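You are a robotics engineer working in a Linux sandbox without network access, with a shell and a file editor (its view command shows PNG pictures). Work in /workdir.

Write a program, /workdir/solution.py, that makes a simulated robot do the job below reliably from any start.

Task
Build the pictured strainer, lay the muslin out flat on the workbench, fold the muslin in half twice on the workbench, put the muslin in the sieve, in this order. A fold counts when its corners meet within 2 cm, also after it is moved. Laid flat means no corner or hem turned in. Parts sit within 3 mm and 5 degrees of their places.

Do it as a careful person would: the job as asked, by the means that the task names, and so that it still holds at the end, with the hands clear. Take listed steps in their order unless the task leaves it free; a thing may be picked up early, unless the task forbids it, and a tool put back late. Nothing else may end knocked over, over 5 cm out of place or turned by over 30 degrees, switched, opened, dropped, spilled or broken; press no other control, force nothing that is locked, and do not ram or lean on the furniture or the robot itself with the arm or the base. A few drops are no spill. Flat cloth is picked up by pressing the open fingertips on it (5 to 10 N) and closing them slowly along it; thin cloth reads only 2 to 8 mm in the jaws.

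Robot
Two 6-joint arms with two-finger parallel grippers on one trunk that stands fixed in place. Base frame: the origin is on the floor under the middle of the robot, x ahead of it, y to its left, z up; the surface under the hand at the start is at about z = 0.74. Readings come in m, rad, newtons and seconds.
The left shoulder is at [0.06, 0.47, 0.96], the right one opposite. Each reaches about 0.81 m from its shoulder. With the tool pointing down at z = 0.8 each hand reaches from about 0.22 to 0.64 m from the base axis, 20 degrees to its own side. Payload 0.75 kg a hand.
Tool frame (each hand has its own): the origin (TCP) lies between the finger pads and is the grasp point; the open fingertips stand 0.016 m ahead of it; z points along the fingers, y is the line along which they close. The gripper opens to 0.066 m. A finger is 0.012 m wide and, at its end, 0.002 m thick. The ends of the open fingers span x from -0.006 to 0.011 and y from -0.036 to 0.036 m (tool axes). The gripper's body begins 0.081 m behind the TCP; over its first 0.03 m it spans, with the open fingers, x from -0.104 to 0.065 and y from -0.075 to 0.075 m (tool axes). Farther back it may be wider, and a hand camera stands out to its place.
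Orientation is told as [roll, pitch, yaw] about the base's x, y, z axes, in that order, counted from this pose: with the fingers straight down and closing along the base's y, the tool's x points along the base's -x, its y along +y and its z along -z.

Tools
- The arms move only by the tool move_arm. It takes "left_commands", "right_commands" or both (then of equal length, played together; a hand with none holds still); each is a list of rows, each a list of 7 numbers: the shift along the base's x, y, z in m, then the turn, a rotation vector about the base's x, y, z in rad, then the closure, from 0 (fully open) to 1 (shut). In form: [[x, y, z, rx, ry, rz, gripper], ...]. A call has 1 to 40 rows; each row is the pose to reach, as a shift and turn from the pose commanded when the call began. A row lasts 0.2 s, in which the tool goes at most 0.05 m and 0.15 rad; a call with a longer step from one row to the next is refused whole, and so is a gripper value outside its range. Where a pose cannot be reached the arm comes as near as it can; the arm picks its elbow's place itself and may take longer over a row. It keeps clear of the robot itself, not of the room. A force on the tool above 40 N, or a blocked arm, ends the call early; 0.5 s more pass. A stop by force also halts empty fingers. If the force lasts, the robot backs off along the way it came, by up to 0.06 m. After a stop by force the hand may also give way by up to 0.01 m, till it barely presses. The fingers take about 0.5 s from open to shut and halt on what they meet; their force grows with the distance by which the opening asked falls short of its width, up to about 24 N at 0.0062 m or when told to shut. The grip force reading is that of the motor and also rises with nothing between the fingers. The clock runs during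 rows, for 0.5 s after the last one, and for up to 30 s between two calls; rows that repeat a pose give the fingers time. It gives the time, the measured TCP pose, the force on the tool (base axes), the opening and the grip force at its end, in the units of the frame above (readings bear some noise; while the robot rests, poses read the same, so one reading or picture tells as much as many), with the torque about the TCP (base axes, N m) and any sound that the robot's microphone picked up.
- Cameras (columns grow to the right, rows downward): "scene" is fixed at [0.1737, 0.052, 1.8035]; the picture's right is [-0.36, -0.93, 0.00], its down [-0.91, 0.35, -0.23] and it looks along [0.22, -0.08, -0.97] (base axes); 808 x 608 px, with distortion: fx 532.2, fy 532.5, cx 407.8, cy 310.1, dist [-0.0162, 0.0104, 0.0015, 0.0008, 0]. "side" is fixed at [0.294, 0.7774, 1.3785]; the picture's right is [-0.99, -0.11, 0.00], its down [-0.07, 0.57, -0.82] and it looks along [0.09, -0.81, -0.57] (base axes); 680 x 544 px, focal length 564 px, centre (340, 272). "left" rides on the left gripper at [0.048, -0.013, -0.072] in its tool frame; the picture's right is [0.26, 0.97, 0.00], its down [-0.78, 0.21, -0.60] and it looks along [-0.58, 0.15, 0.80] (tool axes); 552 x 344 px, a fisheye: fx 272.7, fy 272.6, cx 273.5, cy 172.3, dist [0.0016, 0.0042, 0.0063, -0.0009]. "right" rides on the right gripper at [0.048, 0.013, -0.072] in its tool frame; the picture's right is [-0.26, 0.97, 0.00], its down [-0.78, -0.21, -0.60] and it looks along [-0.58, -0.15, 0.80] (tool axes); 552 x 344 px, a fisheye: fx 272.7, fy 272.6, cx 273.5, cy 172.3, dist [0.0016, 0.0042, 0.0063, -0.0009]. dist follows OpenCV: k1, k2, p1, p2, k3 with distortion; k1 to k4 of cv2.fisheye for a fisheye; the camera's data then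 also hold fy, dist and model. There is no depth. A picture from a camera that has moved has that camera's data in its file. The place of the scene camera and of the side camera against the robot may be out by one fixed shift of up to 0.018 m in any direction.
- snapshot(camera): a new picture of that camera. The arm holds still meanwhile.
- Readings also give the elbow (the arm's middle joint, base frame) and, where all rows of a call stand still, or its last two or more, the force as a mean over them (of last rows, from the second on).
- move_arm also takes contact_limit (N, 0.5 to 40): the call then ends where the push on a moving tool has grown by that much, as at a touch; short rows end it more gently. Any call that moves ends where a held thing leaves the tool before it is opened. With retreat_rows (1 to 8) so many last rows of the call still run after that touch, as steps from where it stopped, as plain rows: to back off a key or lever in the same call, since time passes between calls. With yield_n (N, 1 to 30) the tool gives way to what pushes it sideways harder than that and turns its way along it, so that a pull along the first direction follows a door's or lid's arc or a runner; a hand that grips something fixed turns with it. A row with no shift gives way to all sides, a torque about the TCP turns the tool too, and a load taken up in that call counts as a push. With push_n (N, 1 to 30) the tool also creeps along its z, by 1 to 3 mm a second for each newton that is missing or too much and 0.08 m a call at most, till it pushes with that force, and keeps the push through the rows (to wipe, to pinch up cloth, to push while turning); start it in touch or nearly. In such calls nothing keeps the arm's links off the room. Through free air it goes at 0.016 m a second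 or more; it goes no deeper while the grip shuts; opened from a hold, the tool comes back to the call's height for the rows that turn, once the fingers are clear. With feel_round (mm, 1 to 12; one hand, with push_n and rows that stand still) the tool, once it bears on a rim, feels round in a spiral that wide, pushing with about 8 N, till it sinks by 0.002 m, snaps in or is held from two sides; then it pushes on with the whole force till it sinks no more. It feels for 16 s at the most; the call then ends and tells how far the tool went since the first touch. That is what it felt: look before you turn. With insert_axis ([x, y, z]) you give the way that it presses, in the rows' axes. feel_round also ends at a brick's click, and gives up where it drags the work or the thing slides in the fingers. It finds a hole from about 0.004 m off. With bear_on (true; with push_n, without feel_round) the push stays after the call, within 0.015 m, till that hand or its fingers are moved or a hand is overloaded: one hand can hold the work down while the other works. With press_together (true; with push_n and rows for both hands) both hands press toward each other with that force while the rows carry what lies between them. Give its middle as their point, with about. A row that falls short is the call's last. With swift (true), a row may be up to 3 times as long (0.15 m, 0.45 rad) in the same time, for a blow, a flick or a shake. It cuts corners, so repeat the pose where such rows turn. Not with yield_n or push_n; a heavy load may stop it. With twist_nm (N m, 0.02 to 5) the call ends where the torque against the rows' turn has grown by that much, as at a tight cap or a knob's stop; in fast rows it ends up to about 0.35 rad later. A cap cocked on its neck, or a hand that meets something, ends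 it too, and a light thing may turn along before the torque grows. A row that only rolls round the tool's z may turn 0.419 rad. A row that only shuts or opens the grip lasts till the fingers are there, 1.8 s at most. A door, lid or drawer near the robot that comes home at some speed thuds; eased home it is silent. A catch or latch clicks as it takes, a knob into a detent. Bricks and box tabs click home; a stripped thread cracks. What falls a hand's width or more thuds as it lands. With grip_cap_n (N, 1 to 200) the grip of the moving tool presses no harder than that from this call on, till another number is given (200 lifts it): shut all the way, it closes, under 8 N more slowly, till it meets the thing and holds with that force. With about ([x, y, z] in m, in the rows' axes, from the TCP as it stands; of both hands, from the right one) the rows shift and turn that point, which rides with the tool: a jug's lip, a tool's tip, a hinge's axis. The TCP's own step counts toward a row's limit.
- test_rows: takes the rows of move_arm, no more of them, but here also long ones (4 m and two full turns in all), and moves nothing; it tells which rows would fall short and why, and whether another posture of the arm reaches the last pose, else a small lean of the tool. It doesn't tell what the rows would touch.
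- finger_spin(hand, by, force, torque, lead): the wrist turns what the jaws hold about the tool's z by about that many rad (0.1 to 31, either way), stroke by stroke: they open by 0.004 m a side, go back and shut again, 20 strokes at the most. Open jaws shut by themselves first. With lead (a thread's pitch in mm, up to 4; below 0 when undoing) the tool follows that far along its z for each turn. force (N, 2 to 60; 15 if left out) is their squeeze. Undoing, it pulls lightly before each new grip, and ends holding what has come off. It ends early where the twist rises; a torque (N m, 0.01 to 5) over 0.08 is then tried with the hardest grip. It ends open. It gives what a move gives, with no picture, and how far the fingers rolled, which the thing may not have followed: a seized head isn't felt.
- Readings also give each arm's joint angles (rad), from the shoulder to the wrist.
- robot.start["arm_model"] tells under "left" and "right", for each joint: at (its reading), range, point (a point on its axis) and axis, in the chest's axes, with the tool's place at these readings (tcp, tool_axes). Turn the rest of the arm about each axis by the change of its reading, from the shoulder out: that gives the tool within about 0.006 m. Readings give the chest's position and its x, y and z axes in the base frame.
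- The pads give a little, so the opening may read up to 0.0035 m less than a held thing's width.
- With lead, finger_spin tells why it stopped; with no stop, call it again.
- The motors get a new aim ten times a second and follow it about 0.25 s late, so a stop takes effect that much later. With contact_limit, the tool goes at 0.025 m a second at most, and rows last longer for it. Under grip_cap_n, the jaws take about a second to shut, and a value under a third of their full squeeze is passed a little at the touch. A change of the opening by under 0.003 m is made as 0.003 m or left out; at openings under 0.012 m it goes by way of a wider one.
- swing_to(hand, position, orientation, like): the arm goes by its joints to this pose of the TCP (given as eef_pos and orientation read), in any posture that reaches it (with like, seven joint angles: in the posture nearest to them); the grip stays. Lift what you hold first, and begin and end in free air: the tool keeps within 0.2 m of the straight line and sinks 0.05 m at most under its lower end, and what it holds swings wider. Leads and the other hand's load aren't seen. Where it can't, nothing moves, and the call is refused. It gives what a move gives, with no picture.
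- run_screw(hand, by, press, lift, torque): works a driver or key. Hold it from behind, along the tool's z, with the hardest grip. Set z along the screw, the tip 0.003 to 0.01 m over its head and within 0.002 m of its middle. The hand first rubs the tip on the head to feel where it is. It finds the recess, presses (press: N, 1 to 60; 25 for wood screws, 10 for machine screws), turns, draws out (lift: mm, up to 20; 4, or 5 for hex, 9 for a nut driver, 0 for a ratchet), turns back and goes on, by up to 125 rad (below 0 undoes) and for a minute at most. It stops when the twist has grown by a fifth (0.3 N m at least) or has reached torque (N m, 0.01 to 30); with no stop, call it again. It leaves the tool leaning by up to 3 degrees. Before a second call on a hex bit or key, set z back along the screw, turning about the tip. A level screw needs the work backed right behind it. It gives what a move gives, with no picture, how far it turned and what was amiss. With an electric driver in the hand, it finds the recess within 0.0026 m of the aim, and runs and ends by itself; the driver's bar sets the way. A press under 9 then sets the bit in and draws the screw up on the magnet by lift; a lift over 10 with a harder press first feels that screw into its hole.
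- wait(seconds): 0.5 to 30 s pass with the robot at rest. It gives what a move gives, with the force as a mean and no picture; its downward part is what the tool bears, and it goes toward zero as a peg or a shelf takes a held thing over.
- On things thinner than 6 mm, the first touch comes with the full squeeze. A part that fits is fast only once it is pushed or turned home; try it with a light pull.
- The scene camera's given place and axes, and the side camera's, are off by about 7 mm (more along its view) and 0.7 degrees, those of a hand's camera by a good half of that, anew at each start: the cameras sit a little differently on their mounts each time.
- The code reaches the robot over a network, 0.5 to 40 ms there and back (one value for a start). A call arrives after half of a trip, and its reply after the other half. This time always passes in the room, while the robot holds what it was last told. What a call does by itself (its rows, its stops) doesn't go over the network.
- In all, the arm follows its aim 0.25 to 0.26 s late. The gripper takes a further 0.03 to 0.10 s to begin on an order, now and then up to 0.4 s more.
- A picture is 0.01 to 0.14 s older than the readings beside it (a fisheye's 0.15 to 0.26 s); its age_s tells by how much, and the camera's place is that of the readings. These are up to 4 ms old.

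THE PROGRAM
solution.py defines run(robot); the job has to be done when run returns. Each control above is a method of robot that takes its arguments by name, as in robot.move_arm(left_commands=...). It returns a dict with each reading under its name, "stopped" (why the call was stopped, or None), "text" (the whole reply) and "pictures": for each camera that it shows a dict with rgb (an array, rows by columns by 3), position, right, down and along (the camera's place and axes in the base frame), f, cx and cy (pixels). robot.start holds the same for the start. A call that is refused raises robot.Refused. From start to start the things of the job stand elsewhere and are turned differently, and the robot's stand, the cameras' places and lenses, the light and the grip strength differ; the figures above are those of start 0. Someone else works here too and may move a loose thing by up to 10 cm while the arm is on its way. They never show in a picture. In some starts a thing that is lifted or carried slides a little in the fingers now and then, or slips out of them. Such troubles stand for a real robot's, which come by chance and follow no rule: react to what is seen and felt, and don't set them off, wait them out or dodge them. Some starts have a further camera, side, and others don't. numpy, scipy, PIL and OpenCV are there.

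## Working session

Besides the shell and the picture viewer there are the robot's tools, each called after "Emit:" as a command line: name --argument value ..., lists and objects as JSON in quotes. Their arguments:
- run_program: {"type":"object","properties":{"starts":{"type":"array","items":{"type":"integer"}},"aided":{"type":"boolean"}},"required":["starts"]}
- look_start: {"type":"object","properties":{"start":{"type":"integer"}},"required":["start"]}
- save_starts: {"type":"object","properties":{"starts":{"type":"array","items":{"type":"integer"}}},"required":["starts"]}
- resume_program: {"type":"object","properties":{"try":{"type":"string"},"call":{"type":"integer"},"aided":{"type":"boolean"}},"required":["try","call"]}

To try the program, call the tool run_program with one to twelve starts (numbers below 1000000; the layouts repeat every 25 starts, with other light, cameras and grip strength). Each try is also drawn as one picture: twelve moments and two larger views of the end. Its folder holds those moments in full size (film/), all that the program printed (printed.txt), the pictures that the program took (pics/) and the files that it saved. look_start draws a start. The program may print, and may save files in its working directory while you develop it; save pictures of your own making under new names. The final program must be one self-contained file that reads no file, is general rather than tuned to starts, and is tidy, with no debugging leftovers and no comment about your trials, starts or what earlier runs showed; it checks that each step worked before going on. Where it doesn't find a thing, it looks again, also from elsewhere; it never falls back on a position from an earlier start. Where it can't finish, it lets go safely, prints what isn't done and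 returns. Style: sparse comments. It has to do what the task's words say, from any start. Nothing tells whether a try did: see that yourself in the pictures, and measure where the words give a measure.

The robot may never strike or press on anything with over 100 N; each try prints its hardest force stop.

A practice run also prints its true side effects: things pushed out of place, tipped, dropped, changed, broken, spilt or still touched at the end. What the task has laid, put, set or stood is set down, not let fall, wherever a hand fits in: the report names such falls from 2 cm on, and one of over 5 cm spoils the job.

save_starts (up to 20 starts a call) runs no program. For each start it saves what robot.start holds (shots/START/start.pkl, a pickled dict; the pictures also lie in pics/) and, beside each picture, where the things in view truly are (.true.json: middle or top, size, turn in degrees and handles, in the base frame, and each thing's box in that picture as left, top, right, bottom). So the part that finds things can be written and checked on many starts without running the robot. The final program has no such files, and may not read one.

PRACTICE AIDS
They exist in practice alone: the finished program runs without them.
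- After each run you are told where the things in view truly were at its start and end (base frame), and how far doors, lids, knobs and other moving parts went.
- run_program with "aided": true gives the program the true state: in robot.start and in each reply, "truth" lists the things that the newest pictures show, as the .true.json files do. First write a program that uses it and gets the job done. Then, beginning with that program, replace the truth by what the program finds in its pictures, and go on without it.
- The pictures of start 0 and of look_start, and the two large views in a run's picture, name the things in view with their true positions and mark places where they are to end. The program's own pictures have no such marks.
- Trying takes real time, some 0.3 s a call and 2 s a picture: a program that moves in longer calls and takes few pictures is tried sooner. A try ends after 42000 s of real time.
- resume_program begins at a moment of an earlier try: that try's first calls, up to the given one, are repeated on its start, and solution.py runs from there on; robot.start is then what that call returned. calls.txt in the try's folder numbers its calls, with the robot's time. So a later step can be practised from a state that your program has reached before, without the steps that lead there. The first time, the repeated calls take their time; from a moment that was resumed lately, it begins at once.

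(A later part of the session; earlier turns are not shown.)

```bash
cd /workdir && sed -n 1,330p src/fold.py
```

```text
class Pinch:
    """Where the fingertips press, counted from the hem inward; how much lower the outer one stands; the force;
    the inner one's share of the closing; and the least opening that tells of a good hold."""

    def __init__(self, outer, inner, lower, force=7.0, share=0.0, least=0.00115):
        self.inner, self.gap, self.rock = inner, inner - outer, -lower / (inner - outer)
        self.force, self.share, self.least = force, share, least


AT_HEM = [Pinch(-0.006, 0.024, 0.0006), Pinch(-0.007, 0.028, 0.0013), Pinch(-0.009, 0.038, 0.002)]
TOP_LAYER = [Pinch(0.01, depth, 0.0, 7.0, 0.5) for depth in (0.038, 0.044, 0.054)]
BOTH_LAYERS = [Pinch(-0.004, depth, 0.0003, 12.0, least=0.0017) for depth in (0.034, 0.042)]
STRIP, PACKET = (SIDE + 0.005, SIDE / 2), (SIDE / 2 + 0.005,) * 2
GYRATION = 0.146
WIPES = [Pinch(depth - 0.064, depth, -0.004, 5.0) for depth in (0.108, 0.08, 0.058)]


class Grip:
    """How a hand pinched the cloth: where, its lean, and its closing line's skew to the normal of the held edge."""

    def __init__(self, arm, T, p, e, normal):
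        (yaw, tilt), bearing = yaw_and_tilt(T), arm.bearing(p)
        self.p, self.e, self.normal = p, e, normal
        self.skew = wrap(heading(e) - heading(normal))
        self.yaw, self.lean, self.rock = bearing + wrap(yaw - bearing) - self.skew, tilt @ toward(yaw), tilt @ toward(yaw + np.pi / 2)

    def face(self, normal):
        self.yaw, self.normal = self.yaw + wrap(heading(normal) - heading(self.normal)), normal

    def attitude(self, way=None):
        """Yaw and tilt that leave the cloth untwisted while it hangs, or while it runs from the fingers along a way."""
        if way is None:
            return self.yaw, self.lean * toward(self.yaw) + np.clip(self.skew, -1.2, 1.2) * turned(self.normal, np.pi / 2)
        skew = self.skew * np.sign(way @ self.normal)
        self.e = turned(way, np.clip(skew, -0.5, 0.5))
        return self.yaw + skew, turned(np.array([self.lean, self.rock]), self.yaw + skew)


class Scoop:
    """A hand slanting along the bench's edge, so that its lower finger can dip beside it and pass under a jutting corner.

    The wrist may be nearly straight in this stance, so its joints are held still."""
    BITE, DROOP, STACK, ASKEW = 0.026, 0.009, 0.015, 0.35
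    FINGER = np.array([[x * (0.0065 + 0.42 * back), y * (0.002 + 0.28 * back), -back] for x in (-1, 1) for y in (0, 1) for back in np.arange(0, 0.06, 0.002)])

    def __init__(self, arm, place, ahead, yaw, slant, roll):
        R = spin(2, yaw) @ spin(1, roll) @ rot([-slant, 0, 0]) @ DOWN
        self.arm, self.R, self.dip = arm, spin(2, heading(ahead)) @ R, min(-GAPE * R[2, 1] - self.STACK, self.DROOP - self.BITE * R[2, 2])
        finger, bite = self.FINGER @ R.T, (self.DROOP - self.dip) / R[2, 2]
        self.out, self.under = finger[finger[:, 2] < self.dip, 0].max() + 0.002, 0.012 + self.dip * R[1, 2] / R[2, 2]
        self.jut = 0.032 + 0.6 * max(self.out - 0.015, 0)
        self.q = arm.ik(self.placed(self.R, place - self.out * ahead, -self.dip))
        self.cost = 0.3 * self.out + 0.6 * max(self.out - 0.015, 0) - bite + 0.01 * (roll + abs(yaw - 0.6) - slant)
        self.angles = np.round([yaw, slant, roll], 2)

    @staticmethod
    def placed(R, xy, height, opening=GAPE):
        return frame(R, at(xy, BENCH + height) - R @ [0, opening / 2, TIP])

    def pose(self, xy, height, opening=GAPE, eased=0.0):
        """The hand's pose with its lower fingertip at a place; as eased goes to 1 the wrist goes over into a well bent posture."""
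        q = self.q.copy()
        roll, pitch = np.interp(eased, [0, 0.3, 1], [q[3], q[3], 0]), np.interp(eased, [0, 0.3, 1], [q[4], max(q[4], 0.25), 0.5])
        q[3:] = roll, pitch, q[3] + q[5] - roll
        for _ in range(10):
            q[:3] = (q + self.arm.ik(self.placed(self.arm.fk(q)[:3, :3], xy, height, opening)))[:3] / 2
        return self.arm.fk(q)

    def way_out(self, start, end, opening=GAPE):
        return [self.pose(p[:2], p[2], opening, t) for p, t in zip(np.linspace(start, end, 11), np.linspace(0, 1, 11))]


class Bench:
    """The free part of the bench: finds the muslin on it, and pinches, leads, drags and smooths it."""
    NEAR, FAR, EDGE, END = -0.232, 0.17, -0.12, -0.55
    BRINK = -0.241

    def __init__(self, job):
        self.job, self.rig = job, job.rig
        self.left, self.right = job.rig.arms
        self.bench = job.board @ inv(BOARD_FROM_STAND)
        self.ahead, self.leftward = self.bench[:2, 0], self.bench[:2, 1]
        self.plan = Plan(self.bench[:2, 3] + [-0.34, -0.66], self.bench[:2, 3] + [0.28, -0.02], 0.001)
        u, w = self.local(self.plan.grid()).transpose(2, 0, 1)
        self.zone = (u > self.NEAR) & (u < self.FAR) & (w < self.EDGE) & (w > self.END)
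        self.hands = Hands(self.rig, self.obstacles())
        self.home, self.grips, self.tolerance = self.choose_home(), {}, 0.009

    def world(self, uw):
        return apply(self.bench, at(uw, 0.0))[..., :2]

    def local(self, xy):
        return apply(inv(self.bench), at(xy, 0.0))[..., :2]

    def strainer(self):
        tall = SEAT - BOARD + SIEVE_TALL
        points = [square(SIEVE, z, STEP, n=16).points for z in (tall, tall - 0.024, tall - 0.048, 0.02)]
        points += [[[a * 0.1, b * 0.1, z] for a, b in CORNERS for z in np.arange(0.03, 0.11, 0.015)]]
        return apply(self.job.stand, np.vstack(points))

    def obstacles(self):
        around = [np.linspace([self.NEAR, self.END - 0.01, 0.045], [self.FAR, self.END - 0.01, 0.045], 30), np.linspace([-0.18, -0.06, 0.012], [-0.18, 0.18, 0.012], 16)]
        around += [np.linspace([self.FAR + 0.02 + 0.3 * z, self.END, z], [self.FAR + 0.02 + 0.3 * z, 0.1, z], 40) for z in (0.05, 0.12, 0.19, 0.26)]
        return np.vstack([self.strainer(), apply(self.bench, np.vstack(around))])

    def choose_home(self):
        """Where the muslin's near left corner is to lie, so that both hands get to their places and the scene camera sees all of it."""
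        u, w = np.meshgrid(np.arange(self.NEAR + 0.016, -0.16, 0.004), np.arange(self.END + SIDE + 0.052, self.EDGE - 0.02, 0.004))
        A = self.world(np.stack([u, w], -1).reshape(-1, 2))
        needs = (self.left, 0, 0.68), (self.left, SIDE * self.ahead, 0.775), (self.right, SIDE * self.ahead, 0.69)
        spare = np.min([reach - norm(A + d - arm.shoulder[:2]) for arm, d, reach in needs], 0)
        eye, top = self.rig.scene_pose[:3, 3], self.strainer()
        shadow = self.local(eye + (top - eye) * (BENCH - eye[2]) / (top - eye)[:, 2:])[:, 1].min()
        return A[np.argmax(np.minimum(spare, 0) - 0.1 * norm(A - self.world([-0.19, -0.18])) - np.maximum(0.25 - A[:, 0], 0)
                           - 0.3 * np.clip(w.ravel() + 0.015 - shadow, 0, 0.03))]

    def follow_strainer(self):
        sieve, seen = find_sieve(self.rig.look(None, 'strainer'), SEAT)
        print('strainer', round(seen, 2), mm(self.local(sieve[:2, 3])), round(np.degrees(flat(sieve)[2] - flat(self.bench)[2])))
        if seen > 0.4:
            self.job.stand = level(flat(sieve), BOARD)
            self.hands.obstacles = self.obstacles()

    def make_room(self):
        """Pushes the strainer a little back on its board, by the socket of its near right leg, if the left hand has to lean past it."""
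        arm, stand = self.right, self.job.stand
        way = unit(stand[:3, 0] + stand[:3, 1])
        length = min((0.048 - self.local(stand[:2, 3])[0]) / (way[:2] @ self.ahead), 0.1)
        if length > 0.015 and norm(self.home + 0.15 * self.ahead - self.left.shoulder[:2]) > 0.685:
            socket = apply(stand, [-SOCKET, -SOCKET, 0.02]) - 0.0135 * way
            path = [arm.hold(socket + d * way + z * UP, lean=lean) for d, z, lean in ((-0.06, 0.22, 0.3), (-0.04, 0.12, 0.97), (-0.02, 0.03, 0.97), (-0.012, 0, 0.97))]
            self.rig.go(arm, *path, grip=1 - 0.02 / GAPE)
            self.rig.go(arm, arm.hold(socket + length * way, lean=0.97), step=0.006, gain=0)
            self.rig.go(arm, *path[::-1], self.job.rest(arm))
            self.follow_strainer()
            self.home = self.choose_home()

    def silhouette(self, view, height):
        clear = creamy(view) * (1 - cover(view, self.strainer()))
        mask = largest((self.plan.draw(view, BENCH + height, clear) > 0.5) & self.zone)
        bare = self.plan.draw(view, BENCH + height, green(view))
        return Patch(self.plan, mask, np.maximum(bare, ~self.zone)) if mask is not None and mask.sum() > 2000 else None

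    def see(self, tag='', height=0.003):
        """The muslin from the scene camera, or from the right hand's if something hides a part of it."""
        patch = self.silhouette(self.rig.look(None, tag), height)
        if patch is None or np.sum(~patch.free) > 30:
            middle = self.home + SIDE / 2 * (self.ahead - self.leftward)
            self.rig.go(self.right, peer(self.right, at(middle - 0.1 * toward(self.right.bearing(middle)), BENCH + 0.47), at(middle, BENCH)), step=0.048, grip=0.0)
            patch = self.silhouette(self.rig.look(self.right, 'overview'), height) or patch
        if patch is None:
            raise Failure('the muslin is not on the free part of the bench')
        return patch

    def close_up(self, arm, xy, tag='above'):
        view, plan = self.rig.look(arm, tag), Plan(xy - 0.06, xy + 0.06, 0.0005)
        cloth, bare = (plan.draw(view, BENCH + 0.002, layer * (1 - fingers(view))) for layer in (creamy(view), green(view)))
        mask = largest((cloth > 0.5) & (self.local(plan.grid())[..., 0] > self.BRINK + 0.004))
        return Patch(plan, mask, bare) if mask is not None and mask.sum() > 400 else None

    @staticmethod
    def cleared(view, places, share):
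        """Whether cloth is left on no more than about this share of a grid of places."""
        pixels = view.project(at(places, BENCH + 0.002))
        print('  left behind', round(sample(creamy(view), pixels).mean(), 2), round(sample(green(view), pixels).mean(), 2))
        return sample((1 - share) * creamy(view) - share * green(view), pixels).mean() < 0.05

    def wish(self, arm, xy, height, yaw=None, lean=0.25, **options):
        """Fingertips over a place, leaning a little away from the other hand."""
        yaw = arm.bearing(xy) if yaw is None else yaw
        return Wish(at(xy, BENCH + height), yaw, lean * np.cos(yaw - self.facing(arm, xy)) * toward(yaw), **options)

    def facing(self, arm, xy):
        return heading(toward(arm.bearing(xy)) - 0.5 * arm.side * self.leftward)

    def visit(self, poses, height=0.07, **options):
        """Takes empty hands to poses, over the top of whatever is in the way."""
        routes = {}
        for arm, T in poses.items():
            a, b = arm.tip, tip_of(T)
            path = self.local(a + np.linspace(0, 1, 20)[:, None] * (b - a))
            z = BENCH + (0.22 if np.any((path[:, 1] > -0.15) & (path[:, 0] > -0.2)) else height) * (norm((b - a)[:2]) > 0.06)
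            routes[arm] = [at(a, max(a[2], z)), at(b, max(b[2], z))], T
        return self.hands.travel(routes, 0.048, **options)

    def withdraw(self, *arms):
        spots = {self.left: self.world([-0.25, 0.11]), self.right: self.world([-0.15, -0.58])}
        poses = self.hands.stances({arm: self.wish(arm, spots[arm], 0.25) for arm in arms or self.rig.arms})
        self.visit(poses, 0.1, grip=0.2)
        for arm, T in poses.items():
            if not arm.synced:
                self.rig.swing(arm, T)

    def aim(self, T, corner, depth):
        """T shifted to where the inner finger is to press near a corner, and the closing line into the cloth."""
        e = T[:2, 1] * np.sign(T[:2, 1] @ corner.inward + 1e-9)
        return shifted(T, at(corner.p + depth * unit(corner.inward + e) - tip_of(T)[:2], 0.0)), at(e, 0.0)

    def grasps(self, corners, how):
        def work(T, corner):
            T, e = self.aim(T, corner, depth)
            return [shifted(rocked(T, e, how.rock), -d * e) for d in (how.gap / 2, how.share * how.gap)]

        wishes, depth = {}, how.inner
        for arm, c in corners.items():
            turn = np.clip(c.slant, -0.7, 0.7)
            p, facing = c.p + 0.7 * depth * turned(c.inward, turn / 2), self.facing(arm, c.p)
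            yaw = facing + wrap(heading(c.inward) + turn - np.pi / 2 - facing, np.pi)
            wishes[arm] = self.wish(arm, p, 0, yaw, 0.0, level=True, turns=(-1.05 - turn, 1.05 - turn), flip=True, work=lambda T, c=c: work(T, c))
        return {arm: self.aim(T, corners[arm], depth) for arm, T in self.hands.stances(wishes, True).items()}

    def can_pinch(self, corners, how=AT_HEM[0]):
        try:
            return bool(self.grasps(corners, how))
        except Failure:
            return False

    def stroke(self, grasps, how, gaps, lift):
        """Presses the fingertips down while they shut or open through these gaps, one of them staying where it is."""
        gaps = np.r_[[gaps[0]] * 2, gaps, [gaps[-1]] * 3]
        poses = {arm: [shifted(rocked(T, e, how.rock), (g / 2 + how.share * (how.gap - g)) * (how.rock * UP - e)) for g in gaps] for arm, (T, e) in grasps.items()}
        self.rig.move({arm: [shifted(way[0], z * UP) for z in (0.02, 0.005)] for arm, way in poses.items()}, 0.02, grip=1 - gaps[0] / GAPE)
        push = np.r_[0, 0.5, np.ones(len(gaps) - 3), 0.3][:, None] * -how.force * UP
        self.rig.play(poses, {arm: 1 - gaps / GAPE for arm in poses}, {arm: push for arm in poses}, dogged=True)
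        self.rig.move({arm: [shifted(way[-1], lift * UP)] for arm, way in poses.items()}, 0.014, dogged=True, gain=0)

    def pinch(self, corners, how, box):
        """Finds each corner again from close by and pinches it; gives the corners as found."""
        grasps, found = self.grasps(corners, how), {}
        self.visit({arm: shifted(T, 0.03 * UP - 0.02 * at(T[:2, 2], 0.0) - 0.7 * how.inner * e) for arm, (T, e) in grasps.items()}, grip=0.2)
        for arm, corner in corners.items():
            near = self.close_up(arm, corner.p + 0.02 * corner.inward)
            found[arm] = near.confirm(corner, 0.012 if corner.turn == np.pi / 2 else 0.006) if near else corner
            T, e = grasps[arm] = self.aim(grasps[arm][0], found[arm], how.inner)
            offset = near.align(box, 0.012)[0] - box[0] if near and box is not None else 0
            self.grips[arm] = Grip(arm, T, tip_of(T)[:2] - offset, e[:2], turned(corner.inward, corner.slant))
        self.stroke(grasps, how, np.linspace(how.gap, 0, 7), 0.016)
        dev_pinch(self, grasps, how)
        return found

    @staticmethod
    def holds(arm, least=0.0006):
        return arm.grip == 1 and arm.width > least

    def take(self, corners, ways, box=None):
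        for how in ways:
            if self.can_pinch(corners, how):
                corners = {arm: c for arm, c in self.pinch(corners, how, box).items() if not self.holds(arm, how.least)}
                if not corners:
                    return
                self.release(*corners)
        raise Slip

    def release(self, *arms):
        """Opens the hands away from the cloth, so that its tips fall outward. A hem between two hands is slackened first, or it would snap back."""
        if len(arms) > 1 and all(map(self.holds, arms)):
            self.rig.play({arm: [shifted(arm.pose, 0.0015 * unit(self.rig.other(arm).tip - arm.tip))] * 2 for arm in arms}, gain=0)
        plans = {}
        for arm in arms:
            outward, slant = at(unit(arm.pose[:2, 1]), 0.0) * -np.sign(arm.pose[:2, 1] @ self.grips[arm].e), abs(arm.pose[2, 1])
            track = np.array([(4, 0), (8, 0), (8, 0), (12, 10), (15, 40)]) + slant * np.array([(0, 5), (0, 10), (15, 12), (20, 0), (20, 0)])
            plans[arm] = [shifted(arm.pose, d * outward + z * UP) for d, z in track / 1000]
        self.rig.play(plans, {arm: [1 - 0.024 / GAPE] * 5 for arm in arms}, gain=0, dogged=True)

    def slide(self, places, gap=0.064, turn=0.0):
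        """Presses the right hand's fingertips on the cloth and slides it over the bench through some places, turning evenly on the way."""
        arm, start = self.right, places[0]
        steps = np.vstack([start] + [np.linspace(a, b, int(norm(b - a) / 0.013) + 2) for a, b in zip(places, places[1:])] + [places[-1]] * 2)
        moves = np.diff(steps, axis=0, prepend=[start])
        turns = turn * np.cumsum(norm(moves)) / (norm(moves).sum() + 1e-6)

        def way(T):
            return [level([*p, a]) @ level([*-start, 0]) @ T for p, a in zip(steps, turns)]

        T = self.hands.stances({arm: self.wish(arm, start, 0.001, heading(self.ahead) + 0.3 - turn, 0.0, level=True, turns=(-0.6, 1.2), work=lambda T: way(T)[::-2])})[arm]
        self.visit({arm: shifted(T, 0.04 * UP)}, grip=1 - gap / GAPE)
        self.rig.go(arm, shifted(T, 0.002 * UP), step=0.015)
        self.rig.play({arm: way(T)}, forces={arm: [-2 * UP, *at(150 * moves[1:-1], -5.0), -UP]}, dogged=True)
        if turn:
            self.rig.play({arm: [shifted(way(T)[-1], at(np.clip(places[-1] - arm.tip[:2], -0.01, 0.01), 0.0))] * 2}, forces={arm: [-4 * UP, -UP]}, dogged=True)
        print('  slide', len(places), mm(self.local(places[-1]) - self.local(start)), round(np.degrees(turn)), 'miss', mm(self.local(arm.tip[:2]) - self.local(places[-1])))
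        self.rig.go(arm, shifted(way(T)[-1], 0.04 * UP), step=0.015, dogged=True, gain=0)

    def lead(self, tracks, way=None, step=0.035, **options):
        """Leads hands that hold cloth through places over the bench; at the end the cloth hangs, or runs along a way."""
        ends = self.hands.stances({arm: Wish(track[-1] + BENCH * UP, *self.grips[arm].attitude(way)) for arm, track in tracks.items()})
        paths = self.hands.route({arm: ([p + BENCH * UP for p in track[:-1]], ends[arm]) for arm, track in tracks.items()})
        strainer = self.strainer()
        room = min(gap_to(between(A, B, t), strainer) for arm, path in paths.items() for A, B in zip([arm.pose, *path], path) for t in (0.33, 0.67, 1))
        if room < 0:
            print('  ROOM', mm(room))
        if room < -0.008 or self.rig.move(paths, step, gain=0.8 * (len(tracks) < 2), **options)['stopped'] or not all(map(self.holds, tracks)):
            raise Slip
        for _ in range(2):
            if any(not arm.synced and apart(arm.pose, T)[0] > 0.008 for arm, T in ends.items()) and way is not None:
                print('  again', *[mm(apart(arm.pose, T)[0]) for arm, T in ends.items()])
                self.rig.move({arm: [T] for arm, T in ends.items()}, step, gain=0.1)

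    def draw(self, starts, along, track, way=None, step=0.03):
        """Leads hands from their starts through steps along a direction and up."""
        self.lead({arm: [p + at(d * along, h) for d, h in track] for arm, p in starts.items()}, way, step)

    def hoist(self, places):
        """Lifts the held cloth to hang from some places, and lets it come to rest."""
        self.lead({arm: [at(arm.tip, max(arm.tip[2] - BENCH, 0.03)), at(0.6 * arm.tip + 0.4 * p, 0.7 * p[2]), p] for arm, p in places.items()}, rest=4)

    def put_down(self):
        """Draws whatever still hangs from a hand out over the bench toward home, and lets go."""
        arms, diagonal = [arm for arm in self.rig.arms if self.holds(arm)], unit(self.ahead - self.leftward)
        if any(arm.tip[2] > BENCH + 0.045 for arm in arms):
            arm, other = arms[-1], self.rig.other(arms[-1])
            self.rig.jaws({other: 0.04})
            self.withdraw(other)
            track = [arm.tip + 0.05 * UP] + [at(self.home + d * diagonal, BENCH + h) for d, h in ((0.24, 0.37), (0.24, 0.3), (0.04, 0.04))]
            self.hands.travel({arm: (track, self.hands.stances({arm: self.wish(arm, self.home + 0.022 * diagonal, 0.015)})[arm])}, 0.035)
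            arms = [arm]
        if arms:
            self.release(*arms)
        self.withdraw()


class Folder(Bench):
    def pair(self, first, second, hand):
        """Corners for the left and the right hand; hand is 1 if the cloth lies to the left of the edge between them."""
        return {self.left: first.slanted(hand * np.pi / 4), self.right: second.slanted(-hand * np.pi / 4)}

    def take_edge(self, corners, box=None, ways=AT_HEM):
        self.take(corners, ways, box)
```

```bash
cd /workdir && sed -n 330,560p src/fold.py
```

```text
        self.take(corners, ways, box)
        for grip in self.grips.values():
            grip.face(np.sign(corners[self.left].slant) * self.ahead)

    def stretch(self):
        """Draws the hanging cloth taut, moving the right hand out until it trails its command; gives the span to keep."""
        arm, start = self.right, self.right.pose
        room = min(self.local(arm.tip)[1] - self.END - 0.03, 0.36 - norm(self.left.tip - arm.tip))
        for d in np.arange(0.02, room, 0.02):
            self.rig.go(arm, shifted(start, at(-d * self.leftward, 0.0)), step=0.014, gain=0)
            lag = d + (arm.pose - start)[:2, 3] @ self.leftward
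            DEV.setdefault('lags', []).append(int(mm(lag)))
            if not all(map(self.holds, self.rig.arms)):
                raise Slip
            if lag > 0.006:
                break
        print('  stretch', DEV.pop('lags', ''), mm(norm(self.left.tip - arm.tip)))
        return norm(self.left.tip - arm.tip) - 0.004

    def lay(self):
        """Hangs the cloth from both hands and draws it out over the bench toward the robot."""
        first, length = at(self.home + 0.02 * self.ahead - 0.012 * self.leftward, 0.0), SIDE - 0.018
        far = max([length] + [d for d in length + np.arange(0, 0.07, 0.005) if norm(first[:2] + d * self.ahead - self.left.shoulder[:2]) < 0.8
                              and self.local(first)[0] + d < self.FAR - 0.03])
        top, across = first + at(far * self.ahead, length + 0.025), at(-self.leftward, 0.0)
        self.hoist({self.left: top, self.right: top + np.clip(norm(self.left.tip - self.right.tip), 0.19, 0.21) * across})
        span, short = self.stretch(), at(self.left.tip - top, 0.0)
        dev_hang(self)
        track = first + np.array([short + at((far - 0.01) * self.ahead, length), at(0.025 * self.ahead, 0.024), 0.012 * UP])
        self.lead({self.left: track, self.right: track + (span - np.array([[0], [0.006], [0.01]])) * across}, self.ahead, 0.03)

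    def drape(self, places):
        """Draws the lower half of the cloth up over the bench's edge; from these places it would hang down to home."""
        out = self.NEAR - 0.024 - self.local(self.home)[0]
        self.hoist({arm: p + at(out * self.ahead, 0.025) for arm, p in places.items()})
        track = [(out, -0.06), (0.05, -0.075), (0.11, -0.09), (SIDE / 2 + 0.012, -0.095), (SIDE / 2 + 0.004, 0.01 - SIDE / 2)]
        self.draw(places, self.ahead, track, None, 0.025)

    def spread(self, hand, ways):
        """Lays a heap out by two corners. Whichever corner hung lowest lies furthest away afterwards, and is next to the one at home."""
        print('  spread', hand)
        for attempt in range(4):
            patch = self.see('heap', 0.01)
            corners = patch.corners()
            first = max(corners, key=lambda c: c.p @ (0.5 * self.leftward - 0.85 * self.ahead) + 0.012 * c.turn)
            seconds = sorted(corners, key=lambda c: c.p @ (self.leftward + 0.5 * (ways is TOP_LAYER) * self.ahead if hand > 0 else -self.ahead) - 0.004 * c.turn)
            if not hand:
                self.take({self.right: seconds[0]}, ways)
                self.rig.go(self.right, shifted(self.right.pose, 0.06 * UP))
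                break
            for second in seconds[:3 if attempt > 1 and norm(first.p - self.home) < 0.035 else 1]:
                if self.can_pinch(self.pair(first, second, hand), ways[0]):
                    self.take_edge(self.pair(first, second, hand), None, ways)
                    return self.lay()
            shift = self.home - first.p + 0.02 * first.inward
            shift -= max(self.local(patch.rim + shift)[:, 1].max() + 0.004 - self.EDGE, 0) * self.leftward
            if not attempt and norm(shift) > 0.03:
                start = patch.middle + (0.1 * patch.area / SIDE ** 2 - 0.01) * unit(shift)
                self.slide([start, start + shift], 0.045)
            else:
                self.slide([first.p + 0.022 * first.inward, self.home + 0.012 * (self.ahead - self.leftward)], 0.013)
            self.withdraw(self.right)

    def shove(self, middle, area, shift, turn, lead):
        """Slides and turns the cloth, pressing so far beside its middle that it follows as one piece; gives where points go."""
        def moved(p, t=1.0):
            return middle + t * turned(shift, (t - 1) * turn / 2) + turned(p - middle, t * turn)

        aside = GYRATION * area * turn / (norm(shift) + 1e-6)
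        start = middle + turned(np.array([lead, -aside]), heading(shift) - turn / 2)
        self.slide([moved(start, t) for t in np.linspace(0, 1, 2 + int(abs(turn) / 0.2))], np.clip(np.sqrt(area) - 2 * abs(aside) - 0.05, 0.02, 0.064), turn + 1e-6)
        return moved

    @property
    def berth(self):
        return self.home + max(self.NEAR + 0.024 - self.local(self.home)[0], 0.004) * self.ahead

    def way_home(self, patch, box, anchor):
        """The shift of the cloth's middle and the turn that square it up, with a point of it at home."""
        turn = wrap(heading(self.ahead - self.leftward) - heading(box[2] - box[0]))
        goal = self.berth - max(self.local(self.berth + turned(patch.rim - anchor, turn))[:, 1].max() + 0.008 - self.EDGE, 0) * self.leftward
        return goal + turned(patch.middle - anchor, turn) - patch.middle, turn

    def bring_home(self, patch, box):
        """Slides and turns the cloth till the box's first corner is at home; gives its new silhouette and box."""
        for _ in range(7):
            shift, turn = self.way_home(patch, box, patch.tips(box)[0].p)
            if norm(shift) < 0.01 and abs(turn) < 0.06:
                break
            step = turn / np.ceil(abs(turn) / 0.9 + 1e-6)
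            least = GYRATION * np.sqrt(patch.area) * abs(step) / 0.37
            shifts = max(norm(shift) * (step == turn), least) * toward(heading(shift) + np.arange(24) * np.pi / 12).T
            u, w = self.local(patch.middle + shifts[:, None] + turned(patch.rim[::5] - patch.middle, step)).T
            crowding = np.maximum([w - self.EDGE, self.END - w, u - self.FAR, self.BRINK - 0.085 - u], 0).max((0, 1))
            self.shove(patch.middle, patch.area, shifts[np.argmin(norm(shifts - shift) + 4 * crowding)], step, 0.06 - 0.03 * abs(step))
            self.withdraw(self.right)
            patch = self.see('moved')
            box = patch.square(turned(unit(box[0] - box[2]), step))
            print('  moved', round(patch.area / SIDE ** 2, 2), mm(self.local(box[0]) - self.local(self.home)), round(np.degrees(self.way_home(patch, box, box[0])[1])))
        return patch, box

    def iron(self, patch, box, depth):
        """Lets so much of the cloth hang over the bench's edge and draws it home by its far hem; that undoes tucks and pleats."""
        normal = unit((box[2:] - box[:2]).mean(0))
        hem, (shift, turn) = patch.tip(box[2:].mean(0), -normal).p, self.way_home(patch, box, box[0])
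        length = np.percentile((hem - patch.rim) @ normal, 85)
        end = patch.middle + shift + turned(hem - 0.035 * normal - patch.middle, turn)
        first = shift + (self.BRINK + min(SIDE - 0.045, max(length - 0.025, SIDE - 0.075)) - 0.035 - self.local(end)[0]) * self.ahead
        start = hem - 0.035 * normal
        if norm(first) > 0.015:
            start = self.shove(patch.middle, patch.area, first, np.clip(turn, *np.array([-7, 7]) * norm(first)), 0.03)(start)
        out = min(self.BRINK + max(length - depth, 0.085) - 0.035, self.local(start)[0])
        self.slide([start, *self.world([[u, self.local(end)[1]] for u in (out, out, self.local(self.berth)[0] + SIDE - 0.035)])])

    def edge_from_home(self, patch, box, hand):
        """The corners at the ends of the near or of the left side, if the hands can pinch them."""
        tips = patch.tips(box)
        corners = self.pair(tips[0], tips[hand], hand)
        return corners if self.local(np.array([tips[0].p, tips[hand].p]))[:, 0].min() > self.NEAR + 0.004 and self.can_pinch(corners) else None

    def flatten(self, first=(1, AT_HEM)):
        """Works on the muslin until it lies flat; gives its near corners and its box."""
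        spreads = itertools.chain([first], itertools.cycle([(-1, TOP_LAYER), (-1, TOP_LAYER), (0, TOP_LAYER), (1, AT_HEM)]))
        tried, last, limit = set(), np.inf, 0.011
        for _ in range(60):
            patch = self.see('state')
            box, share = patch.square(self.leftward - self.ahead), patch.area / SIDE ** 2
            faults = np.maximum(patch.flaws(box) - 0.005, [patch.bluntness(tip) for tip in patch.tips(box)])
            dev_state(self, patch, box, faults)
            near, smooth = faults[:2].max(), share > 0.9 and faults.max() < limit
            corners = smooth and self.edge_from_home(patch, box, 1)
            if corners:
                return corners, box
            if 0.02 < near < last - 0.008:
                tried &= {'turn'}
            last, limit = near, min(limit + 0.001 * (faults.max() < 0.025), 0.018)
            with contextlib.suppress(Slip):
                if smooth and 'home' not in tried:
                    tried.add('home')
                    self.bring_home(patch, box)
                elif share > 0.8 and np.sum(self.local(patch.rim)[:, 0] < self.NEAR + 0.002) > 25:
                    print('  pull')
                    self.shove(patch.middle, patch.area, 0.05 * self.ahead, 0.0, 0.07)
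                elif share > 0.58 and near > 0.009 and 'iron' not in tried:
                    tried.add('iron')
                    print('  iron')
                    self.iron(patch, box, min(0.05 + 1.6 * near, 0.12))
                elif share < 0.64:
                    tried = set()
                    self.spread(*next(spreads))
                elif near > limit and 'wipe' not in tried:
                    tried.add('wipe')
                    for tip, fault in zip(patch.tips(box), faults[:2]):
                        if fault > limit:
                            print('  wipe')
                            self.wipe(tip, WIPES[1 + int(fault < 0.03):])
                elif share > 0.9 and max(faults.max(), limit) < 0.016:
                    limit = 0.016
                elif faults[2:].max() > limit and 'turn' not in tried:
                    tried = {'turn'}
                    print('  turn')
                    self.bring_home(patch, np.roll(box, 1 if faults[3] > faults[2] else -1, 0))
                else:
                    tried = set()
                    self.relay(patch, box, faults)
            self.put_down()
        raise Failure('the muslin does not lie flat')

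    def relay(self, patch, box, faults):
        """Lays the cloth out anew by its best side, which is first turned to be the near or the left one."""
        first, hand = min(itertools.product((0, 1, -1), (1, -1)), key=lambda way: faults[way[0]] + faults[sum(way)] + 0.012 * abs(way[0]))
        print('  relay', first, 'A' if hand > 0 else 'B')
        corners = not first and self.edge_from_home(patch, box, hand) or self.edge_from_home(*self.bring_home(patch, np.roll(box, -first, 0)), hand)
        if not corners:
            return self.spread(1, AT_HEM)
        self.take_edge(corners)
        self.lay()

    def lay_half(self, runs, width):
        """Drapes the cloth until its lower half lies square and smooth on the bench; gives the corners of that half."""
        goal = self.berth + np.array([[0, 0], [width, 0], [width, 0.1], [0, 0.1]]) @ [-self.leftward, self.ahead]
        heights = SIDE - np.array([0.022, 0.016])
        for k in range(5):
            self.drape({arm: at(self.home - runs[arm] * self.leftward, h) for arm, h in zip(self.rig.arms, heights)})
            patch = self.silhouette(self.rig.look(None, 'half'), 0.003)
            if patch is None:
                raise Slip
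            hem = patch.align(goal, 0.04, 0.04, (3, 0, 1))
            tips = [patch.confirm(Corner(p, unit(self.ahead - arm.side * self.leftward)), 0.03) for arm, p in zip(self.rig.arms, hem)]
            flaws = patch.flaws(hem + [[0], [0], [0.1], [0.1]] * unit(hem[3] - hem[0]), 0.07)[:2]
            leads = ([tip.p for tip in tips] - goal[:2]) @ self.ahead
            dev_half(self, tips, flaws, leads)
            if max(flaws.max(), np.ptp(leads), -leads.min(), self.local(tips[0].p)[1] - self.EDGE + 0.017) < 0.014 + 0.002 * k:
                break
            heights -= np.clip(0.6 * leads, -0.02, 0.02)
        return dict(zip(self.rig.arms, tips)), unit(hem[[1, 3]] - hem[0])

    def first_fold(self, corners, box):
        """Lifts the near edge, lays the lower half of the cloth down and sets the held corners on its corners."""
        self.take_edge(corners, box)
        runs, width = {arm: (grip.p - box[0]) @ unit(box[1] - box[0]) for arm, grip in self.grips.items()}, norm(box[1] - box[0])
        span = norm(self.left.tip - self.right.tip) + 0.003
        tips, axes = self.lay_half(runs, width)
        insets = {self.left: [runs[self.left] / 2 - 0.001, 0.019] @ axes, self.right: [(runs[self.right] - width) / 2 - 0.001, 0.015] @ axes}
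        for d, h, reach in (0.034, 0.036, 0.025), (0.012, 0.01, 0.02), (0, 0, 0):
            early = {self.left: 0.0, self.right: 0.005 * bool(d) * axes[1]}
            spots = {arm: tip.p + insets[arm] - early[arm] for arm, tip in tips.items()}
            excess = max(norm(spots[self.left] - spots[self.right]) - span, 0) / 2 * axes[0]
            self.draw({arm: at(p + arm.side * excess, 0.012) for arm, p in spots.items()}, axes[1], [(d, h)], axes[1], 0.01 + 0.4 * d)
            for arm, tip in tips.items() if reach else ():
                near = self.close_up(arm, tip.p + 0.02 * tip.inward, 'land')
                tips[arm] = near.confirm(tip, reach) if near else tip
                print('  land', tips[arm] is not tip and mm((tips[arm].p - tip.p) @ self.bench[:2, :2]))
        dev_held(self)
        self.release(self.left, self.right)
        dev_tips(self, 'raw1')
        self.withdraw()

    def folded(self, size, first):
        """The cloth's silhouette and box, if it lies neatly folded to this size."""
        patch = self.see('folded', 0.005)
        box = patch.quad(first)
        misfit, flaws = norm(np.roll(box, -1, 0) - box) - size * 2, patch.flaws(box)
        print('  folded', mm(misfit), mm(flaws))
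        if max(np.abs(misfit).max(), flaws[0] - 0.005, flaws[1]) > self.tolerance:
            raise Slip
        return patch, box

    def second_fold(self):
        """Lays the right end of the strip over on its left end."""
        arm = self.right
```

```bash
cd /workdir && sed -n 560,780p src/fold.py; cat src/main.py src/job.py
```

```text
        arm = self.right
        for ways in (BOTH_LAYERS, BOTH_LAYERS[1:], BOTH_LAYERS[1:]):
            patch, box = self.folded(STRIP, self.leftward - self.ahead)
            along, normal = unit(box[1] - box[0]), turned(unit(box[2] - box[1]), np.pi / 2)
            self.take({arm: patch.tip(box[1] + 0.069 * unit(box[2] - box[1]), normal)}, ways, box)
            p = self.grips[arm].p
            grip = self.grips[arm]
            tilt = 0.85 * np.sign(toward(grip.yaw + grip.skew + np.pi / 2) @ along)
            grip.rock += tilt
            for step in (0.02, 0.044), (0.08, 0.044):
                self.draw({arm: at(p, 0.0)}, -along, [step], along, 0.015)
                dev_wings(self, 'raised', along)
            grip.rock -= tilt
            self.draw({arm: at(p, 0.0)}, -along, [(0.135, 0.032)], along, 0.015)
            dev_wings(self, 'rolled', along)
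            if self.cleared(self.rig.look(arm, 'rolled'), box[1] + np.mgrid[0.015:0.05:0.002, 0.005:0.065:0.002].T @ unit(box[[0, 2]] - box[1]), 0.1):
                break
            self.draw({arm: at(p, 0.0)}, -along, [(0.1, 0.042), (0.05, 0.048), (0, 0.012)], along, 0.015)
            self.put_down()
        else:
            raise Slip
        spot = ((box[1] - p) @ along + 0.006) * along + cross(along, p - box[1]) * unit(box[3] - box[0])
        seen, stub = self.silhouette(self.rig.look(None, 'stub'), 0.003), box[[0, 0, 3, 3]] + [[0], [0.1], [0.1], [0]] * along
        stub = seen.align(stub, 0.025, 0.04, (2, 3, 0)) if seen else stub
        print('  stub', mm(self.local(stub[0]) - self.local(box[0])))
        for d, h in (0.04, 0.016), (0.012, 0.014), (0, 0.012), (0, 0):
            self.draw({arm: at(stub[0] + spot, 0.02)}, along, [(d, h)], along, 0.01 + 0.4 * d)
            near = h and self.close_up(arm, stub[0] + spot, 'land')
            stub = near.align(stub, 0.015) if near else stub
        dev_wings(self, 'held2', along)
        self.release(arm)
        dev_tips(self, 'raw2')
        box = self.comb(stub[[0, 0, 3, 3]] + [[0], [SIDE / 2], [SIDE / 2], [0]] * unit(stub[1] - stub[0]))
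        dev_tips(self, 'comb')
        box = self.smooth_packet(box)
        dev_tips(self, 'wiped')
        self.comb(box, 0.105)

    def see_packet(self, box, tag='packet'):
        self.withdraw(self.right)
        view = self.rig.look(None, tag)
        patch = self.silhouette(view, 0.005)
        for reach in (0.025, 0.01) if patch else ():
            box = patch.align(box, reach, 0.1, (1, 2, 3))
        return view, box

    def comb(self, box, depth=0.09):
        """Lets the packet's loose corners hang over the bench's edge and draws them back, so that turned-in ones fall open."""
        turn = wrap(heading(self.ahead) - heading(box[2] - box[0]))
        if abs(turn) > 0.3:
            box = self.shove(box.mean(0), (SIDE / 2) ** 2, -0.025 * self.ahead - 0.035 * self.leftward, turn, 0.015)(box)
        box = self.see_packet(box, 'turned')[1]
        start, tip = box[2] + 0.055 * unit(box[0] - box[2]), self.local(box[0])[0]
        self.slide([start + (u - tip) * self.ahead for u in (tip, *[self.BRINK - depth] * 3, self.BRINK + 0.03)])
        return self.see_packet(box + (self.BRINK + 0.03 - tip) * self.ahead, 'combed')[1]

    def smooth_packet(self, box):
        """Strokes the upper half out to its two loose corners; one that is flipped back shows by its shadow."""
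        for k in range(4):
            view, box = self.see_packet(box)
            along, away = axes = unit(box[[1, 3]] - box[0])
            places = box[0] + np.mgrid[0:SIDE / 2:0.001, 0:SIDE / 2:0.001].T @ axes
            light = ndimage.gaussian_filter(sample(np.float32(view.rgb).mean(-1), view.project(at(places, BENCH + 0.006))), 1.5)
            shade = (light < 0.92 * ndimage.grey_closing(light, 21))[:, 22:110]
            near, far = shade[16:60].sum() > 300, shade[70:122].sum() > 350
            print('  shade', shade[16:60].sum(), shade[70:122].sum(), '#', view.number)
            if k == 2 or (k and not near and not far):
                return box
            if far:
                self.wipe(Corner(box[3], turned(-away, 0.55)), WIPES)
            if near or not k:
                self.wipe(Corner(box[0] + 0.008 * away, turned(along, 0.45)), WIPES)

    def wipe(self, corner, strokes):
        """Pins the cloth with one finger and strokes it toward a corner with the other."""
        for how in [how for how in strokes if self.can_pinch({self.right: corner}, how)]:
            grasps = self.grasps({self.right: corner}, how)
            self.visit({arm: shifted(T, 0.045 * UP) for arm, (T, e) in grasps.items()}, grip=0.8)
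            self.stroke(grasps, how, np.linspace(0.013, how.gap, 7), 0.045)

    def plan_scoop(self, w):
        """The best way to scoop under a hem that crosses the bench's edge at w."""
        arm, angles = self.left, np.mgrid[0.1:0.91:0.1, 0.52:0.95:0.07, 0:0.65:0.08].reshape(3, -1).T
        scoops = sorted((Scoop(arm, self.world([self.BRINK, w - 0.01]), self.ahead, *a) for a in angles), key=lambda scoop: scoop.cost)
        for spare, scoop in itertools.product((0.003, -0.002, -0.007), scoops):
            outer, inner = self.world([[self.BRINK - scoop.out - spare, w + d] for d in (0.016, -scoop.under)])
            poses = scoop.way_out(*self.lookout(w))[::-1]
            poses += [scoop.pose(outer, -scoop.dip), scoop.pose(inner, -scoop.dip), scoop.pose(inner - 0.01 * self.leftward, 0.006, 0)]
            body = np.vstack([apply(T, HAND_CORNERS[16:]) for T in poses[-3:]])
            if (body[:, 0].min() > 0.11 and np.all((body[:, 2] > BENCH + 0.011) | (self.local(body)[:, 0] < self.BRINK - 0.012))
                    and np.all(scoop.q - arm.errors > LOW + 0.05) and scoop.q[3] + scoop.q[5] < 0
                    and min(gap_to(T, self.hands.obstacles) for T in poses) > 0.002 and dev_count() and self.rig.allows(arm, poses)):
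                print('  stance', spare, scoop.angles, mm([scoop.out, scoop.dip, scoop.under]), scoop.q[3:].round(2), DEV.pop('count', 0))
                return scoop
        raise Failure('there is no room to pick the folded muslin up')

    def lookout(self, w):
        """Where the left hand sees the bench's edge at w from, and a place above that."""
        return at(self.world([self.BRINK - 0.006, w + 0.05]), 0.03), at(self.world([self.BRINK + 0.015, w + 0.03]), 0.1)

    def see_brink(self, w):
        """Where the left hand's camera has a hem that crosses the bench's edge near w."""
        view, (u, v) = self.rig.look(self.left, 'brink'), np.mgrid[0.002:0.008:0.0005, 0.03:-0.06:-0.0005]
        cloth = sample(np.float32(creamy(view)), view.project(at(self.world(np.stack([self.BRINK + u, w + v], -1)), BENCH + 0.001)))
        hem = np.argmax(np.cumsum(0.5 - cloth.mean(0)))
        print('  brink', mm(v[0, hem]), '#', view.number)
        return np.array([self.BRINK, w + v[0, hem]]) if 16 < hem < 110 else None

    def jut(self, box, goal):
        """Slides the packet till its loose corners jut over the bench's edge, pressing so far off its middle that they come to lead."""
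        for _ in range(4):
            turn = wrap(Scoop.ASKEW + heading(self.ahead - self.leftward) - heading(box[2] - box[0]))
            turn = np.clip(turn, *np.array([-8, 8]) * norm(goal - box[0]))
            moved = self.shove(box.mean(0), (SIDE / 2) ** 2, goal - turned(box[0] - box.mean(0), turn) - box.mean(0), turn, 0.015)
            box = self.see_packet(moved(box), 'jut')[1]
            dev_jut(self, box[0], goal, box)
            if np.all(np.abs(self.local(box[0]) - self.local(goal)) < [0.004, 0.01]):
                break
        return box

    def pick_up(self):
        w = min(self.local(self.home)[1], self.EDGE - 0.048)
        scoop = self.plan_scoop(w)
        for _ in range(3):
            patch, box = self.folded(PACKET, 0.3 * self.leftward - self.ahead)
            box = self.jut(patch.align(box, 0.01, 0.1, (1, 2, 3)), self.world([self.BRINK - scoop.jut, w - scoop.jut * scoop.ASKEW]))
            way_out = scoop.way_out(*self.lookout(w))
            self.visit({self.left: way_out[-1]}, grip=0.0)
            self.rig.play({self.left: way_out[::-1]})
            spot = self.see_brink(w)
            if spot is not None and self.scoop(scoop, spot, unit(box[2] - box[0])):
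                return
            self.rig.play({self.left: way_out})
            self.withdraw(self.left)
            self.slide([box.mean(0) + d * self.ahead for d in (0.015, 0.085)])
            self.withdraw(self.right)
            dev_tips(self, 'back')
        raise Slip

    def scoop(self, scoop, spot, inward):
        """Takes the four loose corners by their faces, with one finger passing under them; lets go again unless it has them all."""
        arm, out, dip, under = self.left, scoop.out, scoop.dip, scoop.under
        track = [(out, -0.03, 0.015, GAPE)] + [(out, -0.012, h, GAPE) for h in (0.003, -0.012, -dip)]
        track += [(out - 0.005, d, -dip, GAPE) for d in np.linspace(-0.003, under, 3)]
        track += [(out - 0.005 * (1 - t), under + 0.01 * t, (dip + 0.009) * t - dip, GAPE - 0.034 * t) for t in np.linspace(0, 1, 6)]
        track += [(*track[-1][:3], gap) for gap in (0.026, 0.02, 0.013, 0.006, 0, 0, 0)]
        poses = [scoop.pose(self.world(spot - [u, d]), h, gap) for u, d, h, gap in track]
        self.rig.play({arm: poses[:7]}, gain=0, dogged=True)
        dev_low(self, spot)
        self.rig.play({arm: poses[7:]}, {arm: [1 - row[3] / GAPE for row in track[7:]]}, gain=0, dogged=True)
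        dev_scooped(self)
        self.grips[arm] = grip = Grip(arm, arm.pose, arm.tip[:2], -unit(arm.pose[:2, 1]), inward)
        lift = [scoop.pose(grip.p + t * t * 0.04 * inward, 0.009 + t * 0.041, 0.0) for t in (0.25, 0.5, 0.75, 1)]
        self.rig.play({arm: lift + lift[-1:]}, gain=0, dogged=True)
        if self.holds(arm) and self.cleared(self.rig.look(arm, 'lifted'), self.world(spot + np.mgrid[0.003:0.013:0.001, -0.035:-0.005:0.001].T), 0.5):
            self.rig.play({arm: scoop.way_out(at(grip.p + 0.04 * inward, 0.05), at(grip.p + 0.05 * inward, 0.13), 0.0)})
            return True
        self.rig.play({arm: lift[::-1] + poses[-1:]}, gain=0, dogged=True)
        self.rig.play({arm: [poses[k] for k in (12, 12, 11, 1, 0)]}, {arm: [0.3] * 5}, gain=0, dogged=True)
        return False

    def carry(self):
        """Lifts the packet by its loose corners and lays it in the sieve, with the hand slanting as it did when it took them."""
        arm, length, mesh = self.left, SIDE / np.sqrt(2) - 0.028, SEAT + MESH - BENCH
        way = unit(self.ahead - self.leftward)
        way = max(unit(np.array(CORNERS) @ self.job.stand[:2, :2].T), key=lambda d: d @ way)
        self.draw({arm: at(arm.tip, 0.0)}, way, [(0.01, length), (0, mesh + length + 0.06)], None, 0.025)
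        dev_tips(self, 'up')
        self.grips[arm].face(way)
        end = at(self.job.stand[:2, 3] - (length / 2 - 0.026) * way - 0.006 * turned(way, np.pi / 2) - 0.01 * self.leftward - 0.015 * self.ahead, mesh)
        self.draw({arm: end}, way, [(length + 0.012, length + 0.06), (length + 0.012, length + 0.02)])
        side(self.rig, 'hang')
        self.draw({arm: end}, way, [(length + 0.008, length), (length - 0.02, length - 0.012), (0.35 * length, 0.5 * length), (0.008, 0.035)], way, 0.02)
        e, down = at(-unit(arm.pose[:2, 1]), 0.0), end + (BENCH + 0.01) * UP - arm.tip
        T = shifted(rocked(arm.pose, e, np.arcsin(-arm.pose[2, 1]) - 0.6), down)
        self.rig.go(arm, T, step=0.012)
        self.rig.look(arm, 'laid')
        dev_tips(self, 'down')
        track = np.array([(0, 0), (0, 0), (10, 2), (22, 8), (32, 18), (36, 50)]) / 1000
        self.rig.play({arm: [shifted(T, h * UP - d * e - 0.01 * T[:3, 1]) for d, h in track]}, {arm: [1 - 0.02 / GAPE] * len(track)}, gain=0, dogged=True)

    def in_sieve(self):
        """Whether the packet lies inside the sieve's rim, still folded."""
        view = self.rig.look(None, 'final')
        grid = np.mgrid[-0.13:0.13:0.001, -0.13:0.13:0.001].T
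        mask = largest(sample(creamy(view), view.project(at(apply(self.job.stand, at(grid, 0.0)), SEAT + MESH + 0.01))) * (np.abs(grid).max(-1) < SIEVE) > 0.5)
        print('  in sieve', mask is not None and (round(mask.sum() * 4e-6 / SIDE ** 2, 2), np.sum(mask & (np.abs(grid).max(-1) > SIEVE - 0.002))))
        return mask is not None and 0.8 < mask.sum() * 4e-6 / SIDE ** 2 < 1.2 and np.sum(mask & (np.abs(grid).max(-1) > SIEVE - 0.002)) < 150

    def work(self):
        """Flattens, folds and stows the muslin, and begins again wherever it has come undone."""
        self.make_room()
        self.withdraw()
        first = 1, AT_HEM
        for _ in range(8):
            try:
                self.job.done = 1
                corners, box = self.flatten(first)
                self.job.done, first = 2, (1, TOP_LAYER)
                self.first_fold(corners, box)
                self.second_fold()
                dev_tips(self, 'fold2')
                self.job.done, first = 3, (0, TOP_LAYER)
                self.pick_up()
                self.carry()
                self.withdraw()
                dev_tips(self, 'end')
                if self.in_sieve():
                    return
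                raise Failure('the muslin does not lie folded in the sieve')
            except Slip as slip:
                failed(slip)
                self.tolerance += 0.001
                self.put_down()
                self.follow_strainer()
        raise Failure('the muslin keeps coming undone')


STEPS = ['building the strainer', 'laying the muslin out flat', 'folding it in half twice', 'putting it in the sieve']


def run(robot):
    job, worker = Job(robot), None
    try:
        for kind in Builder, Folder:
            worker = kind(job)
            dev_begin(worker)
            worker.work()
    except Exception as trouble:
        failed(trouble)
        report(f"Not done: {', '.join(STEPS[job.done:])} ({trouble}).")
        for step in ([worker.put_down] if worker else []) + [job.park]:
                step()
    dev_end(job)


class Job:
    def __init__(self, robot):
        self.rig = Rig(robot)
        self.left, self.right = self.rig.arms
        self.stand = self.board = None
        self.done = 0

    def rest(self, arm):
        return frame(rotz(arm.side * 0.2) @ DOWN, [0.22, arm.side * 0.55, 1.1])

    def park(self, *arms):
        arms = [arm for arm in arms or self.rig.arms if apart(arm.pose, self.rest(arm))[0] > 0.03 or not arm.synced]
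        paths = {arm: [shifted(arm.pose, max(1.0 - arm.p[2], 0) * UP), self.rest(arm)] for arm in arms if arm.synced or arm.p[2] < 0.97}
        if paths:
            self.rig.move(paths, step=0.048)
        for arm in arms:
            if not arm.synced:
                self.rig.swing(arm, self.rest(arm))

    def calibrate(self):
        for _ in range(3):
            self.park()
            self.rig.scene_pose = None
            scene = self.rig.look()
            stand, seen = find_stand(scene)
            if seen < 0.45:
                continue
            survey = Survey(self.rig, scene, stand)
            for arm in self.rig.arms:
                good = survey.calibrate(arm)
                self.park(arm)
                if not good:
                    break
            else:
                self.stand, self.board = survey.part(0, survey.x), survey.part(1, survey.x)
                return
        raise Failure('the drip stand was not found')

    def relocate(self):
        """Parks the hands and follows the stand and the board if they have been moved."""
        self.park()
        view = self.rig.look()
        near = locate(view, STAND_EDGES, flat(self.stand), BOARD, 0.009, 0.06)
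        stand, seen = near if near[1] > 0.55 else max(near, find_stand(view), key=lambda fit: fit[1])
        if seen > 0.4 and norm(apply(stand, STAND_EDGES.points) - apply(self.stand, STAND_EDGES.points)).max() > 0.003:
            self.stand = stand
        board, sure = locate(view, BOARD_EDGES, flat(self.board), BOARD, 0.009, 0.06)
        if sure < 0.5:
            board, sure = locate(view, BOARD_EDGES, flat(self.stand @ BOARD_FROM_STAND), BOARD, 0.03, 0.15)
        trace_build('relocate', seen, sure, (stand - self.stand)[:2, 3] * 1000, (board - self.board)[:2, 3] * 1000)
        if sure > 0.5 and apart(board, self.board)[0] > 0.003:
            self.board = board
```

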